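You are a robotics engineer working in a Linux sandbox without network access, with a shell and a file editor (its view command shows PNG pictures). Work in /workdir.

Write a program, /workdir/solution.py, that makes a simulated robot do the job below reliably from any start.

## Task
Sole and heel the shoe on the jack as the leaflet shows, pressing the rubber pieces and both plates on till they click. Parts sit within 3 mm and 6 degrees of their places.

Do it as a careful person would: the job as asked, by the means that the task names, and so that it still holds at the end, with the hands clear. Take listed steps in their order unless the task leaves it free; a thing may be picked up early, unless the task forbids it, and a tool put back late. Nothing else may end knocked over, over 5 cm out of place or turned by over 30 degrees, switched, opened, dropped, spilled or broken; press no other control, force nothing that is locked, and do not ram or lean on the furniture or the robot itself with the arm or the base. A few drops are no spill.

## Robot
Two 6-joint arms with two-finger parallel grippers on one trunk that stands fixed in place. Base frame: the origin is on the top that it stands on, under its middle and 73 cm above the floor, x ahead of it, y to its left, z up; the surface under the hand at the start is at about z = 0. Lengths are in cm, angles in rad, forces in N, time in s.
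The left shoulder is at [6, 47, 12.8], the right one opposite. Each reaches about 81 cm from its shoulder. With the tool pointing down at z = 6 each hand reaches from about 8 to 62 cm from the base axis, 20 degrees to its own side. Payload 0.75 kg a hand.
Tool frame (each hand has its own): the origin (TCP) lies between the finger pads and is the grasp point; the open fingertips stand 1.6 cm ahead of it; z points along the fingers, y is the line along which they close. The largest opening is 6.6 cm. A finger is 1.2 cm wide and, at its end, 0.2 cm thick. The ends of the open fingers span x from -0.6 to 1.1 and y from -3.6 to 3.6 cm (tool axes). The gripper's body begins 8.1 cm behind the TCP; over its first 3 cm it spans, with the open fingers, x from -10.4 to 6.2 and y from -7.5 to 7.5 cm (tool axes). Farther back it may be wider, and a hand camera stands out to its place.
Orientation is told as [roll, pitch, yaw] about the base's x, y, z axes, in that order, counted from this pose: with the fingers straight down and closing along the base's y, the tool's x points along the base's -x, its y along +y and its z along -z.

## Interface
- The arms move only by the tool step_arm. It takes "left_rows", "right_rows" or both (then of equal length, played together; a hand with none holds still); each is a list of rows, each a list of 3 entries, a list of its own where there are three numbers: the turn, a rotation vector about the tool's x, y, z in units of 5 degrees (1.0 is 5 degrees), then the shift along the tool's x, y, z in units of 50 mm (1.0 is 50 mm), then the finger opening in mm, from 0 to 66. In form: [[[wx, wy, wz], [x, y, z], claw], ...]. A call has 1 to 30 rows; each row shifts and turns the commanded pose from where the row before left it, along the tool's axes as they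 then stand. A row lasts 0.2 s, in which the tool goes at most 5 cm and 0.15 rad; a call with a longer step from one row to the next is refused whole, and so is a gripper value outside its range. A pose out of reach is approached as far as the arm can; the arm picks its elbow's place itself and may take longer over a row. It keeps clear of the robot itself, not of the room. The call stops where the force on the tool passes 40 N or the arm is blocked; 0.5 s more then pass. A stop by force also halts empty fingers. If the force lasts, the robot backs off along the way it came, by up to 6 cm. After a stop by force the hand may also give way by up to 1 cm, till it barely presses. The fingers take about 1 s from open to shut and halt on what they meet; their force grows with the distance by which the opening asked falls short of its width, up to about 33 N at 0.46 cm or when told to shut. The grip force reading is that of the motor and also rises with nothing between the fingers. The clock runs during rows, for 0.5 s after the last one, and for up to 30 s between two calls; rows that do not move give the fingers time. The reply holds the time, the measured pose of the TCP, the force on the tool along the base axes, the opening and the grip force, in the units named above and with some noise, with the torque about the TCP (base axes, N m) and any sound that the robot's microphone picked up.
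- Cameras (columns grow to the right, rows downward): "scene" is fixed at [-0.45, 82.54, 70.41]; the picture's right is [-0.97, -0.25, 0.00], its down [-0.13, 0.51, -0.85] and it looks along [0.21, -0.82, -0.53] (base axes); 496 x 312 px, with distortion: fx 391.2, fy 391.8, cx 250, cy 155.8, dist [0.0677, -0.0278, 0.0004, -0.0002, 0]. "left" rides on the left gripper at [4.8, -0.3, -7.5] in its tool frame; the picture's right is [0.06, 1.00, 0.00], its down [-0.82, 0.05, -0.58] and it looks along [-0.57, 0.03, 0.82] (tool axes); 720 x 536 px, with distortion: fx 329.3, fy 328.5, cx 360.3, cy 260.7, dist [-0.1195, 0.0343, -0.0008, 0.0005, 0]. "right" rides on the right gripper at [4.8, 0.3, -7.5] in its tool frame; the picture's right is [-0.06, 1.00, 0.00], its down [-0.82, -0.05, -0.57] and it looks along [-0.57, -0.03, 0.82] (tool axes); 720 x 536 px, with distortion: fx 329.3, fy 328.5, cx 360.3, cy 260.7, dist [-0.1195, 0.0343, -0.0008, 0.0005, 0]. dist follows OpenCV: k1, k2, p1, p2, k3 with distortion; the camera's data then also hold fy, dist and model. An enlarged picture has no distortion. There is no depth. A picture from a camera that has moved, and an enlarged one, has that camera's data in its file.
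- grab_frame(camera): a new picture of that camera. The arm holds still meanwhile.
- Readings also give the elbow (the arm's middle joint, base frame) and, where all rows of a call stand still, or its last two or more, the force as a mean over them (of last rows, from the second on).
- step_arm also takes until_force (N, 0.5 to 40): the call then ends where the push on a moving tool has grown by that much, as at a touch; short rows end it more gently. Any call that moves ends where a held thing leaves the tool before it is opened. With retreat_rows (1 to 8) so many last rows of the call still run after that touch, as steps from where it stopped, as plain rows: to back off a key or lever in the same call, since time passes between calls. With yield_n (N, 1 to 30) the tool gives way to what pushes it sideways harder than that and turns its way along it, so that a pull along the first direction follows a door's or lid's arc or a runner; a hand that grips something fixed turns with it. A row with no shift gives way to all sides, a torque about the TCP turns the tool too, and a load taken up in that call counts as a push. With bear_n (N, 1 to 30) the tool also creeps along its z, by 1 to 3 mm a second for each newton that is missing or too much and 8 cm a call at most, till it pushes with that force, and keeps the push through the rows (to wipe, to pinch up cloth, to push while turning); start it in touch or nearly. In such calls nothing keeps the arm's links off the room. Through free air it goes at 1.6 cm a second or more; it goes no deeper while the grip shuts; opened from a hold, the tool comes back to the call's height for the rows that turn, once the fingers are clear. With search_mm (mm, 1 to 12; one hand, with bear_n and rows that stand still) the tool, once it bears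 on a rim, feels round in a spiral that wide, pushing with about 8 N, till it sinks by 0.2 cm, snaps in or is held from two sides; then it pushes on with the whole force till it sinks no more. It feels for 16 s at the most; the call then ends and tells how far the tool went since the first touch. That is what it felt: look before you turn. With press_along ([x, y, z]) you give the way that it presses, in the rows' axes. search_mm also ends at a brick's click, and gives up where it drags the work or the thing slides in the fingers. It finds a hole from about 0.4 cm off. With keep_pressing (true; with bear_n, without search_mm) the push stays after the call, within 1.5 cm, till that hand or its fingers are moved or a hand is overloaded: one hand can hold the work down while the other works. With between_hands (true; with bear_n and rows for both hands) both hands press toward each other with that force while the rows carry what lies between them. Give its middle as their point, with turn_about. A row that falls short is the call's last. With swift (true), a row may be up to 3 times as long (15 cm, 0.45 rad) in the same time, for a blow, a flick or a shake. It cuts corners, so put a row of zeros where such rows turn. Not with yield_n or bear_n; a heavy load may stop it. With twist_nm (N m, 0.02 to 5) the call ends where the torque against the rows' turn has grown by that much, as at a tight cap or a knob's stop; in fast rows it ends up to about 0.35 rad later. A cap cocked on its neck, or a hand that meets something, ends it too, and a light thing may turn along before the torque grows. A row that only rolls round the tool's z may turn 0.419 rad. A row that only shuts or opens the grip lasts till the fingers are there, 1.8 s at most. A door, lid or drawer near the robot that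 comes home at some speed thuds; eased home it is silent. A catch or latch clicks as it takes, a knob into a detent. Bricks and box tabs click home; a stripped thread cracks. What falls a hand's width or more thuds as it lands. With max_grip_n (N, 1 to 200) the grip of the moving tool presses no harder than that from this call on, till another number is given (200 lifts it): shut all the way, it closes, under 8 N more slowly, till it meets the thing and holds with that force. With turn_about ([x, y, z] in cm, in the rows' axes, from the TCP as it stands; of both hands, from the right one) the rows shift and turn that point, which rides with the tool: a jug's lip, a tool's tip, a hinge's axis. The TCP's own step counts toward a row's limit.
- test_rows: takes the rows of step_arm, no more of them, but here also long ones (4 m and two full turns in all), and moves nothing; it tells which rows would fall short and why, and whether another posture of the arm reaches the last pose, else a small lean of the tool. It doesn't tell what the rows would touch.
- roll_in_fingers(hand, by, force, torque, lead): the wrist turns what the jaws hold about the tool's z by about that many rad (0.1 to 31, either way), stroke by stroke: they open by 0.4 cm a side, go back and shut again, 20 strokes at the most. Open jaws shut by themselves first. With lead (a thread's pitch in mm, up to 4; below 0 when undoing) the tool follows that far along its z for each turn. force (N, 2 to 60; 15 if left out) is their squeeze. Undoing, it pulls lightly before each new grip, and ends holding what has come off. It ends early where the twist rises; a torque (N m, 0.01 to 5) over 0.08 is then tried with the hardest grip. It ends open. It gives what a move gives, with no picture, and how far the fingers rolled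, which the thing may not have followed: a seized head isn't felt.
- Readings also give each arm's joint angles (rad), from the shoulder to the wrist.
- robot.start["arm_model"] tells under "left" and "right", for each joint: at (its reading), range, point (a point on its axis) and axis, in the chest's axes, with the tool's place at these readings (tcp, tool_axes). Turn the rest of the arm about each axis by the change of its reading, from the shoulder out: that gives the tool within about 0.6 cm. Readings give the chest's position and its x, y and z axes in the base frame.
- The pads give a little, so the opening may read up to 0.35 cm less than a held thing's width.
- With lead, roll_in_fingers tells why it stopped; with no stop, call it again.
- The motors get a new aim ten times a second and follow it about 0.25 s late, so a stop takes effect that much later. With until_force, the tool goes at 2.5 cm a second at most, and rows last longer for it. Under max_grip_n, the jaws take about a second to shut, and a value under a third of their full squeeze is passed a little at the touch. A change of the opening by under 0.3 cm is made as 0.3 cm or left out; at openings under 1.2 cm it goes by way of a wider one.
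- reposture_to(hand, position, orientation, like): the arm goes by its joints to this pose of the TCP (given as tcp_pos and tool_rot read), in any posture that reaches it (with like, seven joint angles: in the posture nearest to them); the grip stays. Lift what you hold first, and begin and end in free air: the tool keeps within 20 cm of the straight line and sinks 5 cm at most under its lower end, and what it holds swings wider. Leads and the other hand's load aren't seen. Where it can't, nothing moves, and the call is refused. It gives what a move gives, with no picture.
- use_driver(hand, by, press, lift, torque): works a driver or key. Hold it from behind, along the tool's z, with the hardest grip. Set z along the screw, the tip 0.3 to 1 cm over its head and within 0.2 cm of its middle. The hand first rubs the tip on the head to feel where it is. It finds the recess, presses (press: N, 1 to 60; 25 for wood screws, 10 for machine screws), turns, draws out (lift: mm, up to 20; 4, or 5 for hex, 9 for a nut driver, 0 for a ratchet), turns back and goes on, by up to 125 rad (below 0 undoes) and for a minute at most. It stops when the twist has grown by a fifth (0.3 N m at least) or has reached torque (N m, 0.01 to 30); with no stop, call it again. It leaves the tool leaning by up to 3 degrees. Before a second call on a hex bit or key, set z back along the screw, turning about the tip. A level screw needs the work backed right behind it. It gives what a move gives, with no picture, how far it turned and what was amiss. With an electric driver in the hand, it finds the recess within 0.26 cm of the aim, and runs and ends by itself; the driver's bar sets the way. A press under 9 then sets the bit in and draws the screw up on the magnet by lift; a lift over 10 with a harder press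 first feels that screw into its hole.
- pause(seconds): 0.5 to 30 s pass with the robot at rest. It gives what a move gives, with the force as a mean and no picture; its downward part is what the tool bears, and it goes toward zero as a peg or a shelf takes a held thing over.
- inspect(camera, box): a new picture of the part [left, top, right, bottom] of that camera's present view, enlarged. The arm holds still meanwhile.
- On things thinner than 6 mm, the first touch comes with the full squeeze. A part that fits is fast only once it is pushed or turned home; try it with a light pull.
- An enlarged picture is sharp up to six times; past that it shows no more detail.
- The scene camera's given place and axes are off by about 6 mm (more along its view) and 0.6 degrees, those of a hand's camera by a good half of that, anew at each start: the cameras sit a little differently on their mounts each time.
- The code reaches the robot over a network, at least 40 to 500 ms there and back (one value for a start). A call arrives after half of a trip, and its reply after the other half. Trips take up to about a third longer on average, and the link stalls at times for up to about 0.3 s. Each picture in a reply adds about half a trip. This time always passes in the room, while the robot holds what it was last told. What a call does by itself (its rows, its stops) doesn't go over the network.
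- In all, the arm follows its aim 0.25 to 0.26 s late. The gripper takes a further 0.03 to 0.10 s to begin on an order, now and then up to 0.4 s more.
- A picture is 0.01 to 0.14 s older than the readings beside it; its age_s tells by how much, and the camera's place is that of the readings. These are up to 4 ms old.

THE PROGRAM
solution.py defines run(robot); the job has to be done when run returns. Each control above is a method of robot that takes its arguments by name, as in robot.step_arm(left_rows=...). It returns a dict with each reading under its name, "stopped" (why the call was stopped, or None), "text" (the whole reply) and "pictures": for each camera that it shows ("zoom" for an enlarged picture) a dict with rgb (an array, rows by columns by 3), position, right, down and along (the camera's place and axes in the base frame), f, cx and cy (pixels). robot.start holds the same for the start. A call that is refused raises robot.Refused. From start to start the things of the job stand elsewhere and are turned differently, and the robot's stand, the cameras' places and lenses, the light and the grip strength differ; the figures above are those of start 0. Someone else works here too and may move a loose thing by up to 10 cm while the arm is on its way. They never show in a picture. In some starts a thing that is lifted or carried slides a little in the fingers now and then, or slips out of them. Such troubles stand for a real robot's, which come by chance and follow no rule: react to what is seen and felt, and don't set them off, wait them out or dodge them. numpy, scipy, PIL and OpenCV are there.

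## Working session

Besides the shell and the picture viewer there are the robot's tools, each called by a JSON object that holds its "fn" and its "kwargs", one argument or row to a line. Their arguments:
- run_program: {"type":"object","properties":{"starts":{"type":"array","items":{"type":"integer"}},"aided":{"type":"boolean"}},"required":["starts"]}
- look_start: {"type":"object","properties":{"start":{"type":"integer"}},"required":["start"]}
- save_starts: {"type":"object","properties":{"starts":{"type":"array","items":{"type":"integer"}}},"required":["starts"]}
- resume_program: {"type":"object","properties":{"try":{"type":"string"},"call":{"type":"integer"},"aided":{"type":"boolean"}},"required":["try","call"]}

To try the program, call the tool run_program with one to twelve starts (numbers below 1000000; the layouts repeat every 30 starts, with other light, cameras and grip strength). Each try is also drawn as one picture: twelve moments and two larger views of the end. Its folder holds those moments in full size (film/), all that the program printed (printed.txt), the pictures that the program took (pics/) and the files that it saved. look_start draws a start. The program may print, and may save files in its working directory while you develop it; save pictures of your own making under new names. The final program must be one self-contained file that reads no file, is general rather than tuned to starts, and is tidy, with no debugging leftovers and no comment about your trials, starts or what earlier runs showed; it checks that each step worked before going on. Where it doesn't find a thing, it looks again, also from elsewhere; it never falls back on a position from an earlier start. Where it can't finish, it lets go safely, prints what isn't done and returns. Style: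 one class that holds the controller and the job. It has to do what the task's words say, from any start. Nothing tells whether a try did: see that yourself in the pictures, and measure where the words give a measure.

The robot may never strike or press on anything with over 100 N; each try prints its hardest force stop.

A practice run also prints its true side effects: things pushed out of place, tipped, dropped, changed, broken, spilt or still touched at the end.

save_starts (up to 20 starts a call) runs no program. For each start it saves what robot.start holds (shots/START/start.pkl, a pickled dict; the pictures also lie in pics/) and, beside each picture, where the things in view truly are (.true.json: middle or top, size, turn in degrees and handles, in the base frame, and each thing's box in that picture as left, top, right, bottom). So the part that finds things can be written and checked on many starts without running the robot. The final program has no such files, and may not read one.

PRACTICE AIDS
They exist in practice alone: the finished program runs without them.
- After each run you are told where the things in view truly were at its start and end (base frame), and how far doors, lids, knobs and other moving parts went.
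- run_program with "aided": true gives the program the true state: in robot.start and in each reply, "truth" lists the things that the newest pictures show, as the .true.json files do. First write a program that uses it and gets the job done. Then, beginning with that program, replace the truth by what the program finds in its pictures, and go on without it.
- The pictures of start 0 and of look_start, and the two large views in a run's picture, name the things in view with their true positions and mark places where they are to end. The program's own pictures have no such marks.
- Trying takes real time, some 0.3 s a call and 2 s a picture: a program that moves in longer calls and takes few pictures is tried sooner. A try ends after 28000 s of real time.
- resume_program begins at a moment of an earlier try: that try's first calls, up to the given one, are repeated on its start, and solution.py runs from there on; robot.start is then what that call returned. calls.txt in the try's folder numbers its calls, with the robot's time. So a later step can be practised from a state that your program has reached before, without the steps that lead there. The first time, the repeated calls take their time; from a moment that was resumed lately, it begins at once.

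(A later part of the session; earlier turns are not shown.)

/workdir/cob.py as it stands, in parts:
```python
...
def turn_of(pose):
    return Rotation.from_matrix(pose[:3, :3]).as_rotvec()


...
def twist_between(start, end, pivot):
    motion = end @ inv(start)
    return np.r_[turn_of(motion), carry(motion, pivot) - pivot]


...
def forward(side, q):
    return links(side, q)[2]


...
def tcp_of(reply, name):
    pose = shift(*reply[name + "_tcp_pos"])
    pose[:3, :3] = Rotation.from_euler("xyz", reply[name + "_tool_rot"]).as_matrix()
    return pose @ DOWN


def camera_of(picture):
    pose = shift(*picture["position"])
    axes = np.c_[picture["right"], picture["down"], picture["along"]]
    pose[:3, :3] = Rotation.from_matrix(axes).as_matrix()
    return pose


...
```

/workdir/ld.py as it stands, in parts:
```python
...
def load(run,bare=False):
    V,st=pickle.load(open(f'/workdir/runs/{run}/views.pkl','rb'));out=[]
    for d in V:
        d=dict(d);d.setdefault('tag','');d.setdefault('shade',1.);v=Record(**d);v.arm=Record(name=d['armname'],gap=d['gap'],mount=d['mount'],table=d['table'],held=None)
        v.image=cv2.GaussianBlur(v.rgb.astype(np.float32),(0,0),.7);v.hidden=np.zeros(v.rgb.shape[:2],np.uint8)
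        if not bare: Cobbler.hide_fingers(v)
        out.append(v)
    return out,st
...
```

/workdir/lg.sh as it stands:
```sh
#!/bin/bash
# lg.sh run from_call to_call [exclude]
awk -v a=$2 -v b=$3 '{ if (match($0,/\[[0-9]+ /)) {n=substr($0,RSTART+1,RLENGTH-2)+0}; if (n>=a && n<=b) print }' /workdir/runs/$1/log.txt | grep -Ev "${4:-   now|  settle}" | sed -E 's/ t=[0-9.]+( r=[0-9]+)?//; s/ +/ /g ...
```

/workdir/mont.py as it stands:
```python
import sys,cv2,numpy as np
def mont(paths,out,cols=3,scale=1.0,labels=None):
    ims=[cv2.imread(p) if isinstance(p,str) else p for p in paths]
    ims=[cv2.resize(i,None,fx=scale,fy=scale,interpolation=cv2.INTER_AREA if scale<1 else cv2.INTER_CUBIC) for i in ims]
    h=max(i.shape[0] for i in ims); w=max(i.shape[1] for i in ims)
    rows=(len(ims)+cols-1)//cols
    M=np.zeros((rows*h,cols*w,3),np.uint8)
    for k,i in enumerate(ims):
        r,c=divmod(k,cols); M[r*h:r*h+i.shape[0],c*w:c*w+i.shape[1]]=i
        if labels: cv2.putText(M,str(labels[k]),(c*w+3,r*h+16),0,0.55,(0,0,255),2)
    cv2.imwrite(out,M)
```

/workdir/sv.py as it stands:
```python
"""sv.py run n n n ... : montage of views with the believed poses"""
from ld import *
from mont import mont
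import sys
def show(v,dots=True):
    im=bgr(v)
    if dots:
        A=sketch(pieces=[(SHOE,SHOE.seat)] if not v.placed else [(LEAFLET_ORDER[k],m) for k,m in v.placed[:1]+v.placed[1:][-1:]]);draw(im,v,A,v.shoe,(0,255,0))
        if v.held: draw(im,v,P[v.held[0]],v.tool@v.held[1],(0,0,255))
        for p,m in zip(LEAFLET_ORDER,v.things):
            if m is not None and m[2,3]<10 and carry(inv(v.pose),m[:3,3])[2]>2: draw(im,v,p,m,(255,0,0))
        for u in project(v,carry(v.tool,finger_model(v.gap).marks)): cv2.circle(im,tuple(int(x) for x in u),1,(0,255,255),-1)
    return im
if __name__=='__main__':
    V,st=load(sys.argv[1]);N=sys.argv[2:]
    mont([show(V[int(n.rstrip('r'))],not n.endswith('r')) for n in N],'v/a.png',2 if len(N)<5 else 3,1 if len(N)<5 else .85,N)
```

View /workdir/v/a.png

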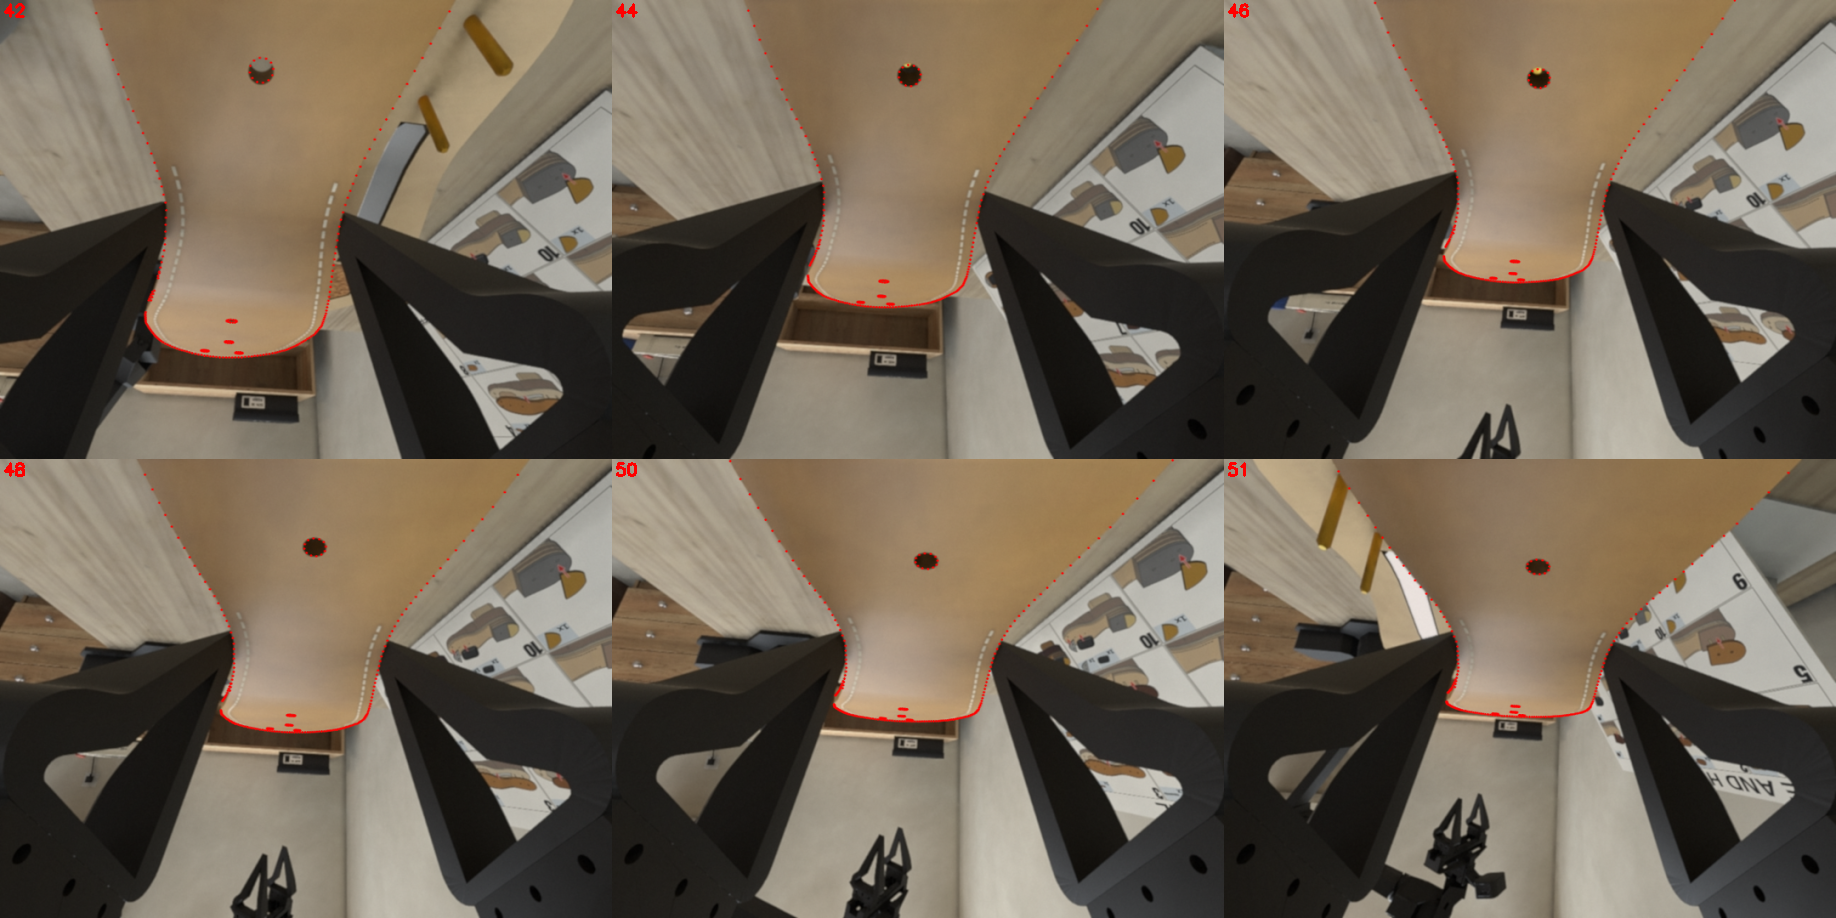

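```bash
cd /workdir && ./lg.sh 024_start0 207 241 "xxx" ; cat > t7.py <<'E'
from ld import *
for run,rng in (('024_start0',range(24,52)),('024_start2',range(34,70))):
  V,st=load(run)
  for n in rng:
    v=V[n];side=1 if v.armname=='right' else -1
    f=forward(side,v.q)
    print(n,v.call,v.armname,twist_between(f,v.read,f[:3,3]),v.held and v.held[0])
E
python t7.py
```

```text
[207] hold 42 sup .82 seen .65 [-.005 .007 .015 -.032 .028 -.048]
[207] shoe 42 sup .77 seen .33 [-. -.003 .008 -.012 .004 -.032]
[210] hold 43 sup .85 seen .65 [ . .003 -.001 -.005 .001 .005]
[210] shoe 43 sup .00 seen .00 [-. .002 -. .003 . . ]
[210] settle [-.012 -.007 .003 .139 -.138 .074] [-1. 1. 1. 1. -1. -1.]
[211] settle [-.012 -.007 .001 -.022 -.106 .302] [-1. 1. 1. 1. -1. -1.]
[212] settle [-.001 -.006 -.004 -.016 .152 -.126] [ 1. 1. -1. 1. 1. 1.]
[213] settle [-.007 -.002 . -.153 .093 -.291] [ 1. 1. -1. -1. 1. -1.]
[214] settle [-.01 -.005 -.002 -.09 .136 -.091] [ 1. 1. 1. 1. -1. -1.]
[215] settle [-.012 -.008 .001 .037 .113 -.013] [ 1. -1. 1. 1. -1. -1.]
[216] settle [-.012 -.005 .001 .043 .015 .129] [ 1. -1. 1. -1. -1. -1.]
[217] lower [ . . . -.002 .05 -.057] [ 8. -17.1 2.6]
[218] hold 44 sup .76 seen .66 [ .002 .082 -.001 -.024 .005 -.035]
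[218] thread (0, 0) miss .9 entry 3.08 [.087 .118 3.08 .078 .113 2.863]
[221] hold 45 sup .85 seen .64 [ . .006 .001 .011 -.005 -.014]
[221] shoe 45 sup .00 seen .00 [-. .002 -. .003 . . ]
[221] settle [-.007 .003 -.001 -.012 -.041 -.348] [-1. -1. 1. 1. -1. -1.]
[222] settle [-.001 .006 .005 -.067 .065 -.254] [-1. -1. 1. 1. -1. -1.]
[223] settle [ .003 -.003 -.005 .094 -.003 .037] [-1. -1. 1. 1. -1. 1.]
[224] settle [ .006 .006 .004 -.078 .012 .027] [-1. -1. 1. -1. -1. -1.]
[225] settle [ .009 .001 -. -.031 .002 .022] [-1. -1. 1. 1. 1. 1.]
[226] lower [ .003 .001 -.001 -.011 -.014 -.222] [ 1.5 -.3 3.2]
[227] hold 46 sup .81 seen .64 [ . .044 -.001 -.007 .006 -.024]
[227] thread (0, 0) miss .6 entry 3.08 [-.06 .082 2.92 -.063 .087 2.807]
[230] hold 47 sup .82 seen .64 [-. .006 .001 -.001 -.002 -.003]
[230] shoe 47 sup .00 seen .00 [-. .002 -. .003 . . ]
[230] settle [-.01 -.003 . .073 -.009 -.066] [-1. -1. 1. 1. -1. -1.]
[231] settle [-.005 -. -.005 .047 -.023 .003] [-1. -1. 1. 1. -1. -1.]
[232] settle [-.004 .001 .003 -.014 -.065 -.029] [-1. -1. 1. 1. -1. -1.]
[233] settle [-. .003 . -.04 -.024 -.046] [-1. -1. 1. 1. -1. 1.]
[234] lower [ .005 .003 -.003 -.103 -.065 -.356] [ 1.9 -.4 4.7]
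[235] hold 48 sup .76 seen .64 [ . .053 -. -.01 . -.024]
[235] thread (.16, 0) miss .8 entry 3.08 [.126 .175 3.115 .123 .184 2.985]
[238] hold 49 sup .77 seen .64 [ . .009 . .002 -.001 -.01 ]
[238] shoe 49 sup .00 seen .00 [-. .002 -. .003 . . ]
[238] settle [-.011 -.002 -.001 .153 .019 -.189] [-1. -1. 1. 1. -1. -1.]
[239] settle [-.006 .004 -.002 .04 .021 -.111] [-1. -1. 1. 1. -1. -1.]
[240] lower [ .003 .002 .002 -.006 -.018 -.294] [ 1.1 -1.1 3.6]
[241] hold 50 sup .75 seen .63 [-.001 .064 . -.009 -.004 -.039]
[241] thread (-.16, 0) miss .8 entry 3.08 [-.126 .096 3.168 -.131 .083 3.012]
24 93 left [ 0.002 -0.002  0.002 -0.105 -0.049 -0.031] None
25 95 left [ 0.002 -0.002  0.004 -0.112 -0.009 -0.032] None
26 102 left [ 0.003 -0.001  0.001 -0.113 -0.033 -0.097] cork filler
27 105 left [ 0.002 -0.002  0.001 -0.116 -0.062 -0.078] cork filler
28 119 right [ 0.003 -0.003  0.002  0.159  0.053  0.05 ] None
29 131 right [ 0.002 -0.002  0.001  0.141  0.03   0.044] None
30 135 left [ 0.002 -0.002  0.001 -0.067 -0.207  0.026] None
31 137 left [ 0.001 -0.002  0.001 -0.072 -0.174 -0.009] None
32 139 left [ 0.003 -0.001  0.003 -0.094 -0.14   0.001] None
33 154 left [ 0.003 -0.001  0.001 -0.085 -0.202  0.007] None
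34 156 left [ 0.002 -0.001  0.003 -0.063 -0.155 -0.001] None
35 158 left [ 0.001 -0.001 -0.    -0.073 -0.244  0.049] None
36 176 left [ 0.002 -0.001  0.002 -0.006 -0.19  -0.   ] None
37 178 left [ 0.002 -0.001  0.002 -0.079 -0.186  0.028] None
38 180 left [ 0.001 -0.002  0.002 -0.032 -0.229  0.036] None
39 196 left [ 0.004 -0.001 -0.    -0.079 -0.172 -0.015] None
40 198 left [ 0.003 -0.002 -0.    -0.075 -0.165  0.028] None
41 200 left [ 0.001 -0.001  0.001 -0.086 -0.253  0.028] None
42 207 left [ 0.001  0.     0.002  0.077 -0.075 -0.018] leather outsole
43 210 left [ 0.002  0.001  0.001  0.04  -0.053  0.001] leather outsole
44 218 left [ 0.002  0.     0.001  0.091 -0.054 -0.036] leather outsole
45 221 left [ 0.     0.001  0.002  0.118 -0.058 -0.042] leather outsole
46 227 left [ 0.002  0.001  0.001  0.034 -0.005 -0.024] leather outsole
47 230 left [-0.     0.001  0.002  0.115 -0.055 -0.011] leather outsole
48 235 left [ 0.002  0.     0.001  0.115 -0.029 -0.072] leather outsole
49 238 left [ 0.     0.001  0.     0.056 -0.033  0.006] leather outsole
50 241 left [-0.002  0.001 -0.002  0.014 -0.099  0.018] leather outsole
51 244 left [ 0.001  0.001  0.001  0.087 -0.031 -0.053] leather outsole
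34 161 left [-0.001 -0.001  0.003  0.003  0.005 -0.023] None
35 163 left [-0.001 -0.002  0.002 -0.03  -0.011  0.043] None
36 165 left [-0.    -0.002  0.001 -0.003  0.033 -0.021] None
37 173 left [-0.001 -0.002  0.001 -0.047  0.053 -0.025] leather outsole
38 176 left [-0.001 -0.001  0.002 -0.032  0.073 -0.032] leather outsole
39 179 left [-0.001 -0.003  0.001 -0.02   0.044 -0.03 ] leather outsole
40 181 left [-0.003 -0.002  0.001 -0.092  0.004  0.006] leather outsole
41 187 left [-0.002 -0.001  0.001 -0.116  0.001 -0.01 ] None
42 190 right [ 0.     0.004  0.    -0.11  -0.107 -0.08 ] None
43 192 right [-0.002  0.001  0.001 -0.091 -0.064  0.008] None
44 194 right [-0.003 -0.001 -0.001 -0.062 -0.095  0.025] None
45 201 right [-0.004  0.001  0.001 -0.141 -0.057 -0.079] brown heel lift
46 204 right [-0.003  0.002  0.001 -0.115 -0.056 -0.067] brown heel lift
47 208 right [-0.003  0.001  0.001 -0.135 -0.066 -0.02 ] brown heel lift
48 214 right [-0.002  0.     0.    -0.099 -0.07   0.04 ] None
49 216 right [-0.003 -0.     0.    -0.105 -0.074  0.016] None
50 218 right [-0.003  0.001  0.    -0.118 -0.068  0.013] None
51 220 right [-0.003  0.     0.002 -0.136 -0.073  0.001] None
52 227 right [-0.004  0.001  0.001 -0.098 -0.091 -0.021] tan heel lift
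53 230 right [-0.003  0.001  0.001 -0.139 -0.102  0.056] tan heel lift
54 233 right [-0.003  0.     0.001 -0.121 -0.082  0.031] tan heel lift
55 239 right [-0.003  0.001  0.001 -0.145 -0.104  0.067] None
56 241 right [-0.003  0.002 -0.    -0.152 -0.089 -0.019] None
57 243 right [-0.003  0.003 -0.001 -0.147 -0.103 -0.025] None
58 245 right [-0.002  0.001 -0.001 -0.105 -0.085  0.006] None
59 251 right [-0.002  0.001  0.002 -0.136 -0.027 -0.   ] brown heel lift
60 254 right [-0.003  0.002  0.001 -0.137 -0.075 -0.004] brown heel lift
61 259 right [-0.001  0.001 -0.001 -0.126 -0.066  0.014] brown heel lift
62 267 left [-0.001 -0.002  0.    -0.086  0.044 -0.043] None
63 269 left [-0.002 -0.004  0.    -0.061  0.037 -0.002] None
64 273 right [ 0.    -0.001 -0.005  0.089 -0.049 -0.014] None
65 275 right [-0.001 -0.002 -0.002  0.086 -0.075 -0.015] None
66 277 right [ 0.001 -0.004 -0.002  0.191 -0.043  0.039] None
67 285 right [-0.001 -0.004 -0.002  0.193 -0.107 -0.038] brown heel lift
68 288 right [ 0.    -0.004 -0.001  0.097 -0.074  0.035] brown heel lift
69 291 right [-0.001 -0.003 -0.001  0.117 -0.072 -0.015] brown heel lift
```

```bash
cd /workdir && cat > t7.py <<'E'
from ld import *
import pickle
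for nm in ('left','right'):
    G=[]
    for s in range(30):
        st=pickle.load(open(f'shots/{s}/start.pkl','rb'))
        g=inv(tcp_of(st,nm))@camera_of(st['pictures'][nm]);G.append(g)
    T=np.array([np.r_[turn_of(inv(G[0])@g),g[:3,3]] for g in G]);print(nm,T.mean(0),T.std(0));print(T[:6])
    T=np.array([(g@inv(G[0]))[:3,3] for g in G]);print('tcp offset',T.mean(0),T.std(0))
print(st['pictures']['left'].keys(), st['pictures']['left']['position'],st['pictures']['left']['right'])
E
python t7.py; grep -n "inspect" runs/024_start0/calls.txt | head -3; ls runs/024_start0/pics | head; cat runs/024_start0/pics/$(ls runs/024_start0/pics | grep json | sed -n 8p)
```

```text
left [ 0.001 -0.001 -0.     4.796 -0.308 -7.392] [0.001 0.001 0.001 0.06  0.066 0.019]
[[-0.    -0.    -0.     4.807 -0.389 -7.363]
 [ 0.001 -0.003 -0.001  4.846 -0.256 -7.389]
 [ 0.    -0.003 -0.001  4.827 -0.227 -7.416]
 [ 0.004 -0.001 -0.002  4.821 -0.373 -7.389]
 [ 0.001 -0.002  0.001  4.757 -0.225 -7.397]
 [ 0.001 -0.002 -0.     4.812 -0.183 -7.409]]
tcp offset [-0.008  0.069 -0.026] [0.061 0.066 0.018]
right [-0.    -0.002 -0.     4.786  0.303 -7.52 ] [0.001 0.001 0.001 0.071 0.085 0.034]
[[-0.     0.    -0.     4.717  0.371 -7.56 ]
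 [ 0.    -0.004 -0.     4.757  0.204 -7.509]
 [-0.002 -0.004 -0.001  4.815  0.197 -7.503]
 [ 0.001 -0.003 -0.002  4.733  0.38  -7.502]
 [-0.    -0.002  0.001  4.873  0.235 -7.507]
 [ 0.    -0.002 -0.002  4.862  0.197 -7.518]]
tcp offset [ 0.068 -0.082  0.039] [0.07  0.085 0.033]
dict_keys(['position', 'right', 'down', 'along', 'f', 'cx', 'cy', 'fy', 'dist', 'model', 'age_s', 'rgb']) [23.06 21.73 39.22] [-0.059  0.998  0.007]
4:4 7.5 s inspect
6:6 12.2 s inspect
8:8 16.1 s inspect
000_left.json
000_left.png
000_right.json
000_right.png
000_scene.json
000_scene.png
005_zoom.json
005_zoom.png
007_zoom.json
007_zoom.png
{"position": [28.17, -5.83, 36.35], "right": [-0.2493, -0.9683, -0.0107], "down": [-0.9276, 0.2356, 0.2899], "along": [-0.2782, 0.0821, -0.957], "f": 295.7, "cx": 360.9, "cy": 262.1, "age_s": 0.025}
```

```bash
cd /workdir && ./lg.sh 024_start2 187 460 "   now|route|settle|examine|plan|at part" | head -150
```

```text
[187] seat 41 leather outsole sup .75 merit .68 colour .92
[187] shoe 41 sup .00 seen .00 [-. .002 . .003 . . ]
[187] lies [-.002 -.001 .001 -.067 .067 -.042] astray .12
[187] CHECKPOINT 187 brown heel lift
[197] lower [ .001 .005 .003 -.058 .034 -.018] [ 1.6 -.6 4.9]
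[198] gripped 5.84 5.935 [-.002 -. -. .021 -.003 .02 ] [-.3 -.5 6. ]
[201] hold 45 sup .92 seen .87 [-. -.004 .007 -.117 -.008 .038]
[201] shoe 45 sup .87 seen .39 [ . .002 .001 -.109 .008 -.032]
[201] pins sup .80 seen 1.00 [-. -.002 -.001 .06 -.041 -. ]
[204] hold 46 sup .90 seen .88 [-.001 -. . -.002 .001 .003]
[204] shoe 46 sup .93 seen .08 [-. .002 -.001 .028 .035 .01 ]
[207] lower [-.005 .002 .005 -.054 -.147 .11 ] [-1.1 -1.2 2. ]
[208] hold 47 sup .87 seen .88 [-.001 -. -. -.001 -.003 . ]
[208] thread (0, 0) miss .5 entry 2.58 [-.041 -.04 1.732 -.041 -.05 1.73 ]
[209] lower [-.002 -.001 .001 -.086 -.137 .092] [-4.5 -9.6 .5]
[214] seat 48 brown heel lift sup .90 merit .74 colour .53
[214] shoe 48 sup .99 seen .06 [-. .002 -.001 .01 .046 -.004]
[214] lies [-. .004 -.002 -.047 .076 -.052] astray .11
[214] CHECKPOINT 214 tan heel lift
[223] lower [-.001 -. -.001 .022 .054 .011] [ .9 -1. 5.7]
[224] gripped 5.84 5.935 [ . -.001 .002 .012 .01 .03 ] [-.3 -.9 7.2]
[227] hold 52 sup .92 seen .88 [ .005 -.005 .026 -.119 -.002 .028]
[227] shoe 52 sup .92 seen 1.00 [-. .002 -.001 -.054 .044 -.018]
[227] pins sup .71 seen 1.00 [ . -.002 .001 .044 -.019 -. ]
[230] hold 53 sup .88 seen .88 [ . -. .002 -.009 .003 .007]
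[230] shoe 53 sup .85 seen .35 [ . .002 -.001 .01 .04 -.008]
[230] pins sup .00 seen .00 [-. -.002 .001 -. -. . ]
[232] lower [-.01 .008 .001 -.058 -.039 -.262] [-2.4 -4.1 -.4]
[233] hold 54 sup .89 seen .88 [ . -.007 -. -.002 .002 .009]
[233] thread (0, 0) miss .8 entry 2.08 [ .024 -.043 1.674 .024 -.042 1.643]
[234] lower [-.005 .003 -.003 -.113 -.078 -.13 ] [-2.8 -4.9 -.5]
[239] seat 55 tan heel lift sup .89 merit .85 colour .89
[239] shoe 55 sup .99 seen .20 [-. -. -. -. .001 -.002]
[239] pins sup .00 seen .00 [ . . . -. -. -.]
[239] lies [ .002 .001 -.001 .036 -.004 .023] astray .05
[239] CHECKPOINT 239 brown heel lift
[247] lower [ . .004 -.004 -.14 -.096 -.099] [ 1. -.1 4.5]
[248] gripped 5.66 5.935 [-. -.001 .006 .063 -.003 .058] [ 1.4 -1. 2.6]
[251] hold 59 sup .92 seen .91 [ .005 .019 .006 -1.163 .009 .162]
[251] shoe 59 sup .86 seen 1.00 [-.001 -. -.001 .04 -.014 .014]
[251] pins sup .79 seen 1.00 [ .001 . .001 -.047 -.025 -. ]
[254] hold 60 sup .84 seen .92 [ . -.018 . . .005 .01 ]
[254] shoe 60 sup .74 seen .33 [ . . -. -.006 .033 -.01 ]
[254] pins sup .00 seen .00 [-. -. . -. . .]
[258] lower [-.005 -.001 .003 -.049 -.042 -.173] [ 8.8 17.2 2.8]
[259] hold 61 sup .85 seen .94 [-.023 .833 .048 -.195 .255 .478]
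[259] thread (0, 0) miss .8 entry 1.58 [ 1.456 -.176 -2.818 .593 -.28 -.873]
[260] lower [-.02 -.006 .004 -.052 -.115 -1.035] [-2.5 -1.8 17.4]
[280] lower [-.005 -.001 .001 .068 -.084 -.177] [1.4 1.6 3.5]
[281] lower [-.001 .001 -.002 .02 .033 .06 ] [-.8 -1. 2.7]
[282] gripped 5.82 5.935 [ .005 -. .001 -.035 .05 .033] [-5.8 -6. .7]
[285] hold 67 sup .84 seen .77 [ .001 .007 -.009 .087 .012 .078]
[285] shoe 67 sup .85 seen .62 [-.001 -. . .067 -.11 .011]
[285] pins sup .78 seen 1.00 [ .001 . -. .014 .058 -.001]
[288] hold 68 sup .88 seen .77 [ .005 -.006 .003 .009 -.001 -.016]
[288] shoe 68 sup .00 seen .00 [-. -. -. -. . -.002]
[290] lower [ .004 -.002 . .06 -.021 -.111] [ 7.7 13.7 3.6]
[291] hold 69 sup .87 seen .77 [ .003 .001 .001 .006 . -.005]
[291] thread (0, 0) miss .5 entry 1.58 [.05 .06 1.003 .05 .057 1.009]
[292] lower [-.002 .002 -.003 .029 -.066 -.084] [ 6.3 14.2 2.5]
[297] seat 70 brown heel lift sup .90 merit .82 colour .73
[297] shoe 70 sup .00 seen .00 [-. -. -. -. . -.002]
[297] lies [ .01 -.001 -.004 .062 -.067 .012] astray .11
[297] CHECKPOINT 297 tan heel lift
[305] lower [-.001 .002 -.002 .029 -.007 -.072] [ 1.2 -.2 5.5]
[306] gripped 5.74 5.935 [ . -.002 .001 .041 .022 .04 ] [-.3 -.2 3. ]
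[309] hold 74 sup .89 seen .72 [-.019 -.002 .044 .689 -.005 .141]
[309] shoe 74 sup .93 seen .72 [-. -. -.004 .018 -.064 .015]
[309] pins sup .71 seen 1.00 [ . . .004 -.05 .058 -.001]
 [310] step_arm ['heard: thud', 'stopped in row 4 (right hand): the held thing left the tool; the commanded pose is now the measured one']
[310] HALT the tan heel lift has slipped out
[318] on shoe 75 merit .38 colour .07 [ .079 .061 -.464]
[320] assign tan heel lift .79 [23.107 10.587 .045] 6
[329] lower [ .002 -.002 -.001 .079 .032 -.2 ] [ 1.4 -.8 4.3]
[330] lower [-. -.001 -.001 .089 .008 -.041] [-.5 -.5 6.7]
[331] gripped 5.86 5.935 [-.003 -.001 . -.056 -.094 . ] [ 1.5 -3.1 10.3]
 [333] step_arm ['stopped in row 1 (left hand): the held thing left the tool; the commanded pose is now the measured one']
[333] HALT the tan heel lift has slipped out
[340] assign tan heel lift .87 [22.629 11.532 -.188] 5
[348] lower [ .005 .002 -.005 -.015 .092 -.056] [ .2 -2.8 2.7]
[349] gripped 5.84 5.935 [-. . . .001 -. .04 ] [ 2. -3.4 7. ]
[352] hold 84 sup .79 seen .66 [-.002 .002 -.01 .098 .114 -.071]
[352] shoe 84 sup .84 seen .66 [-.001 -.001 .002 -.056 -.015 -.113]
[352] pins sup .84 seen 1.00 [ .001 .001 -.002 .01 -.009 . ]
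[355] hold 85 sup .84 seen .66 [-. .003 .002 .007 .002 -.006]
[355] shoe 85 sup .00 seen .00 [-. -. -. -. . -.002]
[358] lower [-.005 -. . -.057 .084 .304] [ 1.8 -1.2 7.1]
[359] hold 86 sup .82 seen .65 [ .005 -.006 . .014 -.001 -.021]
[359] thread (0, 0) miss .8 entry 1.08 [ .032 -.01 .101 .032 -.011 .109]
[360] lower [ .005 .001 .002 -.054 .063 .002] [ 5.9 -10.2 .8]
[365] seat 87 tan heel lift sup .76 merit .67 colour .92
[365] shoe 87 sup .00 seen .00 [-. -. -. -. . -.002]
[365] lies [-.001 .009 -.012 -.02 -.061 .041] astray .11
[365] CHECKPOINT 365 rubber heel piece
[376] lower [ .006 .001 .004 -.067 .074 -.111] [ .3 -1.8 5.2]
[377] lower [ .001 -.003 -.002 -.002 -.023 .06 ] [.2 .9 5.1]
[378] gripped 5.38 5.935 [-. . . .019 -.01 .02 ] [.7 .4 4.3]
[381] hold 91 sup .63 seen .78 [-.003 -.115 .046 .553 .007 .004]
[381] shoe 91 sup .77 seen .70 [ . . -.009 -.018 -.027 .143]
[381] pins sup .63 seen 1.00 [-. -. .009 .042 .057 -.001]
[384] hold 92 sup .66 seen .77 [-.003 -.009 .005 .037 -.01 -.004]
[384] shoe 92 sup .00 seen .00 [-. -. -. -.001 . -.002]
[385] lower [-.01 -. -.001 .012 -.056 -.355] [ 7. 12.1 4.9]
[386] hold 93 sup .65 seen .78 [-.002 .003 -. -.007 -.002 .016]
[386] thread (0, 0) miss .9 entry .58 [.015 .094 .292 .015 .095 .261]
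[390] poise left cost .27 [ .12 . -.993]
[393] seat 94 rubber heel piece sup .81 merit .76 colour .79
[393] shoe 94 sup .00 seen .00 [-. -. -. -.001 . -.002]
[393] lies [ .004 -.007 -.005 .026 -.013 .086] astray .12
[398] press .0 [-.008 .001 -. .003 -.11 .316] [ 6.4 -12.9 2.8]
[399] press .3 [-.014 -.008 -.001 .05 -.137 .179] [ 1.5 -.6 13.6]
[400] press .6 [-.014 -.008 -.001 .05 -.147 .169] [ 3.3 -4.7 18.8]
[401] press .899 [-.019 -.009 -. .039 -.154 .166] [ 1.6 -5.2 21.7]
[402] press 1.2 [-.03 -.015 .001 .05 -.161 .17 ] [ .7 -3.2 23. ]
[403] press 1.5 [-.031 -.015 .001 .052 -.153 .159] [-.4 . 21.4]
 [404] step_arm ['heard: snap']
[404] press 1.799 [-.037 -.016 .002 .044 -.142 .056] [-1.1 -.8 25. ]
[405] press 2.1 [-.044 -.018 .002 .045 -.143 .052] [-.4 -1.1 31. ]
[406] press 2.4 [-.049 -.021 .003 .051 -.14 .059] [-2. 2.9 28.6]
[407] press 2.699 [-.052 -.023 .004 .055 -.145 .058] [-.1 -.2 36.3]
[408] press 3.0 [-.056 -.025 .004 .067 -.142 .059] [-5.7 11.8 28.3]
[411] seat 95 rubber heel piece sup .83 merit .78 colour .81
[411] shoe 95 sup .00 seen .00 [-. -. -. -.001 . -.002]
[411] lies [ .002 -.006 -.005 .015 -.037 -.009] astray .06
[411] HALT the rubber heel piece does not sit
[425] lower [ .002 -.001 . .041 .052 -.137] [ 5.4 -10.1 -.6]
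[426] lower [ .002 -.001 . .041 .042 -.167] [ 3.4 -6.2 -2.3]
[427] gripped 5.79 5.935 [-. -. -. -.01 -.02 -.02] [ 2.5 -6.5 -.1]
 [428] step_arm ['heard: pop']
[430] hold 101 sup .85 seen .90 [-.001 .006 -.001 .116 -.004 -.072]
[430] shoe 101 sup .65 seen 1.00 [-. .001 .004 .028 -.039 -.159]
[430] pins sup .49 seen 1.00 [ . -.001 -.004 -.01 -.004 . ]
[433] hold 102 sup .83 seen .90 [-. .002 . .009 .004 -.023]
[433] shoe 102 sup .85 seen .23 [ . -.001 .001 -.002 -.006 . ]
[433] pins sup .00 seen .00 [-. .001 -.001 . -. -. ]
[439] lower [ .005 .003 -.001 . .076 -.467] [ 6.6 -12.6 3.7]
[440] hold 103 sup .85 seen .90 [ .001 .002 -. .003 -.002 -.005]
[440] thread (0, 0) miss .8 entry .58 [-.001 .007 .319 -.002 .009 .346]
[444] poise left cost .04 [ .12 -. -.993]
[446] seat 104 rubber heel piece sup .88 merit .78 colour .66
[446] shoe 104 sup .00 seen .00 [-. . . . . -.]
[446] lies [ .004 -.005 -.01 -.022 .046 .256] astray .28
[450] press .0 [-.009 -.001 -. .024 -.039 .381] [ 6.5 -12.7 6.7]
[451] press .3 [-.016 -.004 . .03 -.059 .353] [ 1.9 .5 13.2]
[452] press .6 [-.02 -.005 .001 .031 -.065 .345] [ 2.5 -1.2 19.7]
[453] press .899 [-.023 -.008 .001 .04 -.069 .345] [ 2.2 -2.3 21. ]
[454] press 1.2 [-.03 -.012 .001 .035 -.069 .337] [ 2.2 -.9 21.6]
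[455] press 1.5 [-.034 -.015 .003 .06 -.084 .317] [-1.2 6.2 20.6]
 [456] step_arm ['heard: snap']
[456] press 1.799 [-.035 -.018 -. .083 -.065 .236] [-.7 4. 25.4]
```

```bash
cd /workdir && ./lg.sh 024_start2 239 251 "route" ; ./lg.sh 024_start2 297 309 "route"; ./lg.sh 024_start2 365 381 "route"; python sv.py 024_start2 58 59 73 74 90 91r
```

```text
[239] seat 55 tan heel lift sup .89 merit .85 colour .89
[239] shoe 55 sup .99 seen .20 [-. -. -. -. .001 -.002]
[239] pins sup .00 seen .00 [ . . . -. -. -.]
[239] lies [ .002 .001 -.001 .036 -.004 .023] astray .05
[239] CHECKPOINT 239 brown heel lift
[239] plan brown heel lift right cost .18 tilt 14 [2.571 .065 .219] w 5.94 
[241] examine 56 brown heel lift merit .79 sup .90 seen .93 [ 23.695 -30.356 1.743] slant .1
[243] examine 57 brown heel lift merit .74 sup .88 seen .92 [ 23.702 -30.359 1.731] slant .2
[245] examine 58 brown heel lift merit .82 sup .90 seen 1.00 [ 23.698 -30.324 1.736] slant .0
[245] settle [-.006 -. .001 -.051 .112 -.596] [ 1. 1. 1. 1. -1. 1.]
[246] settle [-.005 .001 -.003 -.005 -.052 -.147] [ 1. 1. 1. 1. -1. -1.]
[247] lower [ . .004 -.004 -.14 -.096 -.099] [ 1. -.1 4.5]
[247] at part [ . .004 -.004 -.14 -.096 -.099] [ 1. -.1 4.5]
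[248] gripped 5.66 5.935 [-. -.001 .006 .063 -.003 .058] [ 1.4 -1. 2.6]
[251] hold 59 sup .92 seen .91 [ .005 .019 .006 -1.163 .009 .162]
[251] shoe 59 sup .86 seen 1.00 [-.001 -. -.001 .04 -.014 .014]
[251] pins sup .79 seen 1.00 [ .001 . .001 -.047 -.025 -. ]
[297] seat 70 brown heel lift sup .90 merit .82 colour .73
[297] shoe 70 sup .00 seen .00 [-. -. -. -. . -.002]
[297] lies [ .01 -.001 -.004 .062 -.067 .012] astray .11
[297] CHECKPOINT 297 tan heel lift
[297] plan tan heel lift right cost .16 tilt 14 [2.571 .065 .219] w 5.94 
[299] examine 71 tan heel lift merit .89 sup .90 seen 1.00 [ 33.091 -29.346 1.644] slant .1
[301] examine 72 tan heel lift merit .92 sup .94 seen .95 [ 33.113 -29.319 1.709] slant .4
[303] examine 73 tan heel lift merit .88 sup .90 seen .96 [ 33.125 -29.288 1.695] slant .1
[303] settle [ .001 .008 -.001 -.547 -.094 -.639] [-1. 1. -1. 1. -1. -1.]
[304] settle [-.001 -.003 -.006 -.047 -.047 -.177] [ 1. 1. 1. 1. -1. -1.]
[305] lower [-.001 .002 -.002 .029 -.007 -.072] [ 1.2 -.2 5.5]
[305] at part [-.001 .002 -.002 .029 -.007 -.072] [ 1.2 -.2 5.5]
[306] gripped 5.74 5.935 [ . -.002 .001 .041 .022 .04 ] [-.3 -.2 3. ]
[309] hold 74 sup .89 seen .72 [-.019 -.002 .044 .689 -.005 .141]
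[309] shoe 74 sup .93 seen .72 [-. -. -.004 .018 -.064 .015]
[309] pins sup .71 seen 1.00 [ . . .004 -.05 .058 -.001]
[365] seat 87 tan heel lift sup .76 merit .67 colour .92
[365] shoe 87 sup .00 seen .00 [-. -. -. -. . -.002]
[365] lies [-.001 .009 -.012 -.02 -.061 .041] astray .11
[365] CHECKPOINT 365 rubber heel piece
[365] plan rubber heel piece right cost .18 tilt 14 [2.571 .065 .269] w 5.94 
[368] examine 88 rubber heel piece merit .85 sup .88 seen 1.00 [ 25.927 -48.788 1.683] slant .4
[370] examine 89 rubber heel piece merit .83 sup .86 seen .93 [ 25.926 -48.815 1.697] slant .3
[372] examine 90 rubber heel piece merit .85 sup .87 seen 1.00 [ 25.934 -48.784 1.674] slant .3
[372] settle [ .003 -.006 -.006 .221 -.136 -.62 ] [ 1. 1. 1. 1. -1. 1.]
[373] settle [ .002 .001 .003 .091 .044 -.161] [-1. 1. 1. 1. -1. -1.]
[374] settle [-.001 -.001 .003 .019 -.118 -.04 ] [ 1. 1. 1. 1. -1. -1.]
[375] settle [ .006 .002 .001 -.023 .017 .01 ] [-1. 1. 1. -1. -1. -1.]
[376] lower [ .006 .001 .004 -.067 .074 -.111] [ .3 -1.8 5.2]
[377] lower [ .001 -.003 -.002 -.002 -.023 .06 ] [.2 .9 5.1]
[377] at part [ .001 -.003 -.002 -.002 -.023 .06 ] [.2 .9 5.1]
[378] gripped 5.38 5.935 [-. . . .019 -.01 .02 ] [.7 .4 4.3]
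[381] hold 91 sup .63 seen .78 [-.003 -.115 .046 .553 .007 .004]
[381] shoe 91 sup .77 seen .70 [ . . -.009 -.018 -.027 .143]
[381] pins sup .63 seen 1.00 [-. -. .009 .042 .057 -.001]
```

View /workdir/v/a.png

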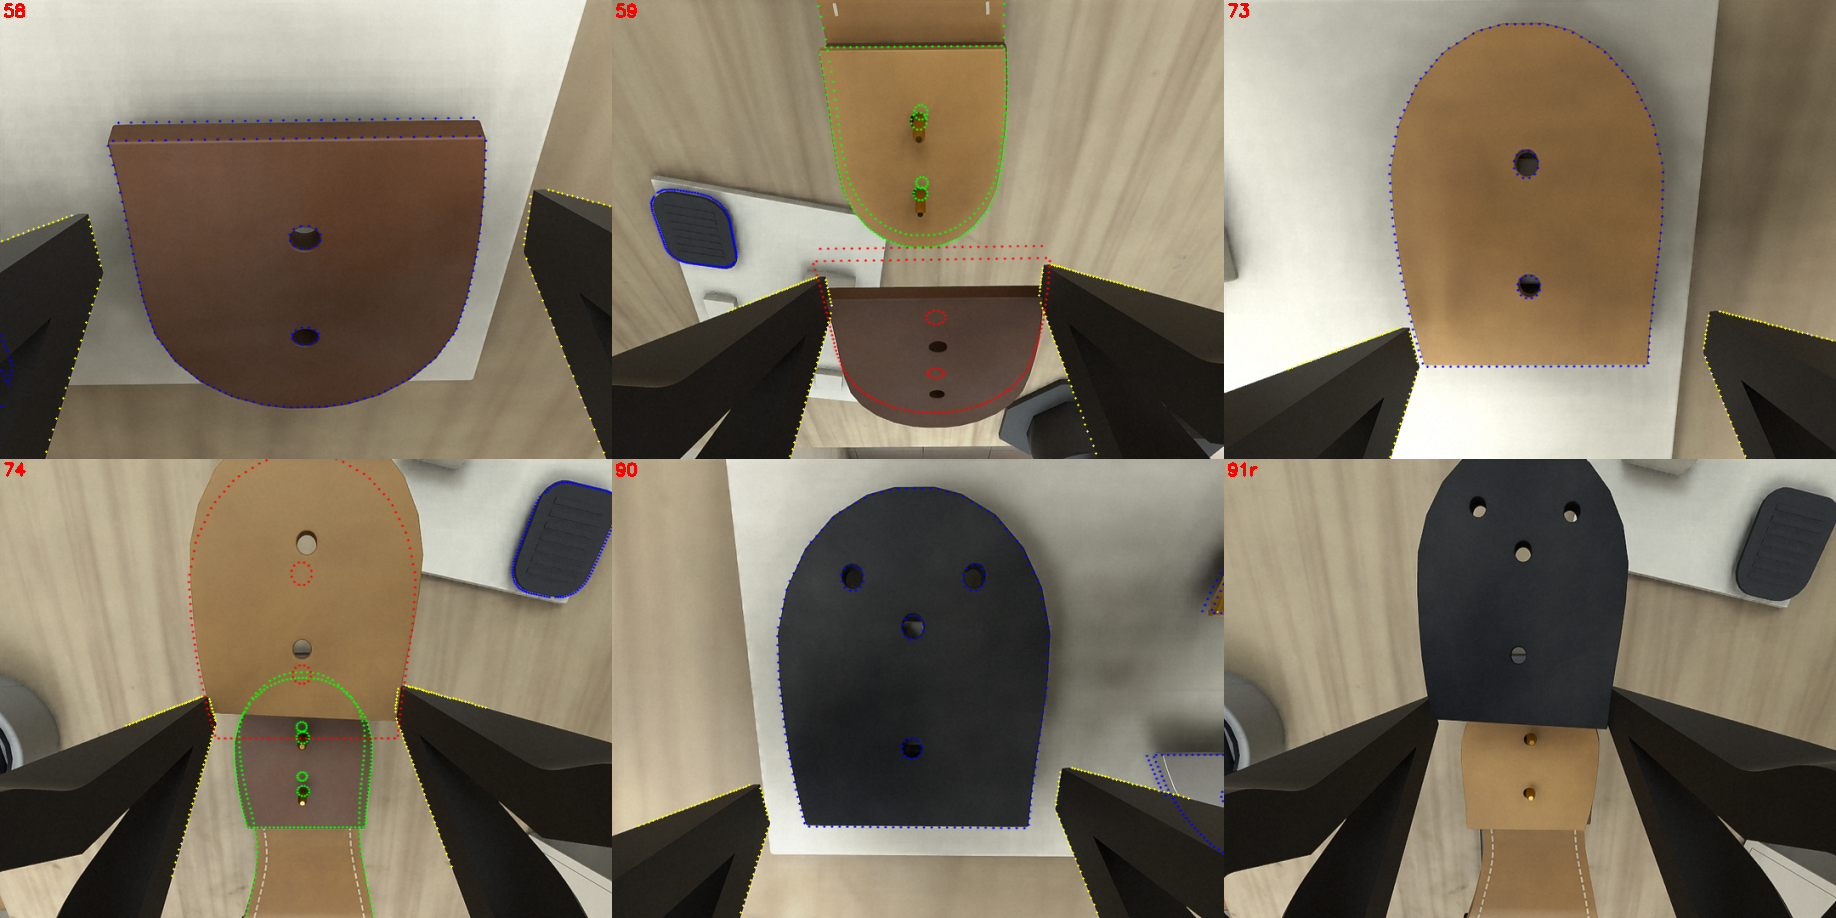

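```bash
cd /workdir && ./lg.sh 024_start2 44 103 "route|settle"; python sv.py 024_start2 22 23r 24r 25r 26r 32r
```

```text
[44] assign leather outsole .72 [29.772 32.336 1.477] 2
[44] assign rubber grip pad .96 [45.696 13.944 1.577] 2
[44] assign steel shank .90 [45.497 8.024 .651] 9
[44] assign cork filler .89 [47.406 22.916 1.771] 4
[44] assign tan heel lift .86 [ 24.781 -39.624 1.599] 1
[44] assign brass heel plate .86 [ 34.857 -45.071 1.855] 5
[44] assign brown heel lift .79 [ 34.062 -38.541 1.948] 2
[44] assign brown heel lift .78 [ 23.778 -30.478 1.756] 1
[44] assign steel toe plate .73 [ 35.678 -50.833 1.611] 4
[44] assign rubber heel piece .67 [ 25.847 -48.778 1.645] 1
[44] assign tan heel lift .57 [ 32.813 -28.41 2.138] 4
[44] board .873 [41.84 25.588 -.028]
[44] board .580 [ 29.496 -39.29 -.16 ]
[44] posts [np.float64(.125), np.float64(.490)]
[44] posts [np.float64(.123), np.float64(.136)]
[44] CHECKPOINT 44 steel shank
[44] plan steel shank left cost 1.45 tilt 7 [-.154 -. -.021] w 1.40 
[47] examine 18 steel shank merit .94 sup .95 seen 1.00 [45.514 8.002 .006] slant 16.1
[49] examine 19 steel shank merit .91 sup .93 seen 1.00 [45.565 8.028 -.007] slant 15.3
[51] examine 20 steel shank merit .84 sup .89 seen 1.00 [45.528 8.035 .024] slant 16.6
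[56] lower [-.002 .004 .003 .025 -.025 -.042] [ 5.2 -6.3 1.3]
[56] at part [-.002 .004 .003 .025 -.025 -.042] [ 5.2 -6.3 1.3]
[57] gripped 1.28 1.4 [ .002 -.001 . -.008 .002 .011] [ 4.3 -6.2 2.7]
[60] hold 21 sup .90 seen .83 [ .003 .018 -.007 -.055 -. .021]
[60] shoe 21 sup .99 seen .22 [ . -. . -. -.008 .005]
[63] hold 22 sup .84 seen .83 [ .004 -.009 .004 -.004 .018 .04 ]
[63] shoe 22 sup .87 seen .21 [-.001 . . -.015 -.01 -.026]
[65] drop .4 .410
[68] poise left cost .51 [ .375 -. -.927]
[70] seat 23 steel shank sup .87 merit .78 colour .69
[70] shoe 23 sup .95 seen .34 [-. -.001 -.001 -.009 -.006 .015]
[70] lies [-.069 .012 -.009 .047 -.079 .377] astray .68
[75] comb miss .6 gap .0 [-.008 -.01 .003 -.118 -.076 .024]
[82] comb miss .8 gap .0 [-.007 -.007 -.002 -.117 .013 -.056]
[86] seat 24 steel shank sup .82 merit .73 colour .70
[86] shoe 24 sup .94 seen .28 [ .001 -.001 -.006 -.035 -.02 -.01 ]
[86] lies [-.126 .019 -.001 .03 .194 -.024] astray .63
[86] HALT the steel shank does not sit
[88] poise left cost .45 [ .375 -. -.927]
[90] seat 25 steel shank sup .86 merit .78 colour .74
[90] shoe 25 sup .94 seen .34 [-.001 .001 . -.005 .007 .02 ]
[90] lies [-.051 .013 -.002 .05 -.043 .232] astray .46
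[94] comb miss .9 gap .0 [-.003 -.002 . .014 .052 .007]
[99] comb miss 1.0 gap .0 [ .001 .004 -.007 -.098 .041 -.124]
[103] seat 26 steel shank sup .85 merit .71 colour .73
[103] shoe 26 sup .93 seen .27 [ .001 -. -.003 -.04 -.016 -.024]
[103] lies [-.009 -.002 .001 .049 -.071 .421] astray .47
[103] CHECKPOINT 103 cork filler
[103] plan cork filler left cost 1.27 tilt 34 [ .386 -. .382] w 4.79 
```

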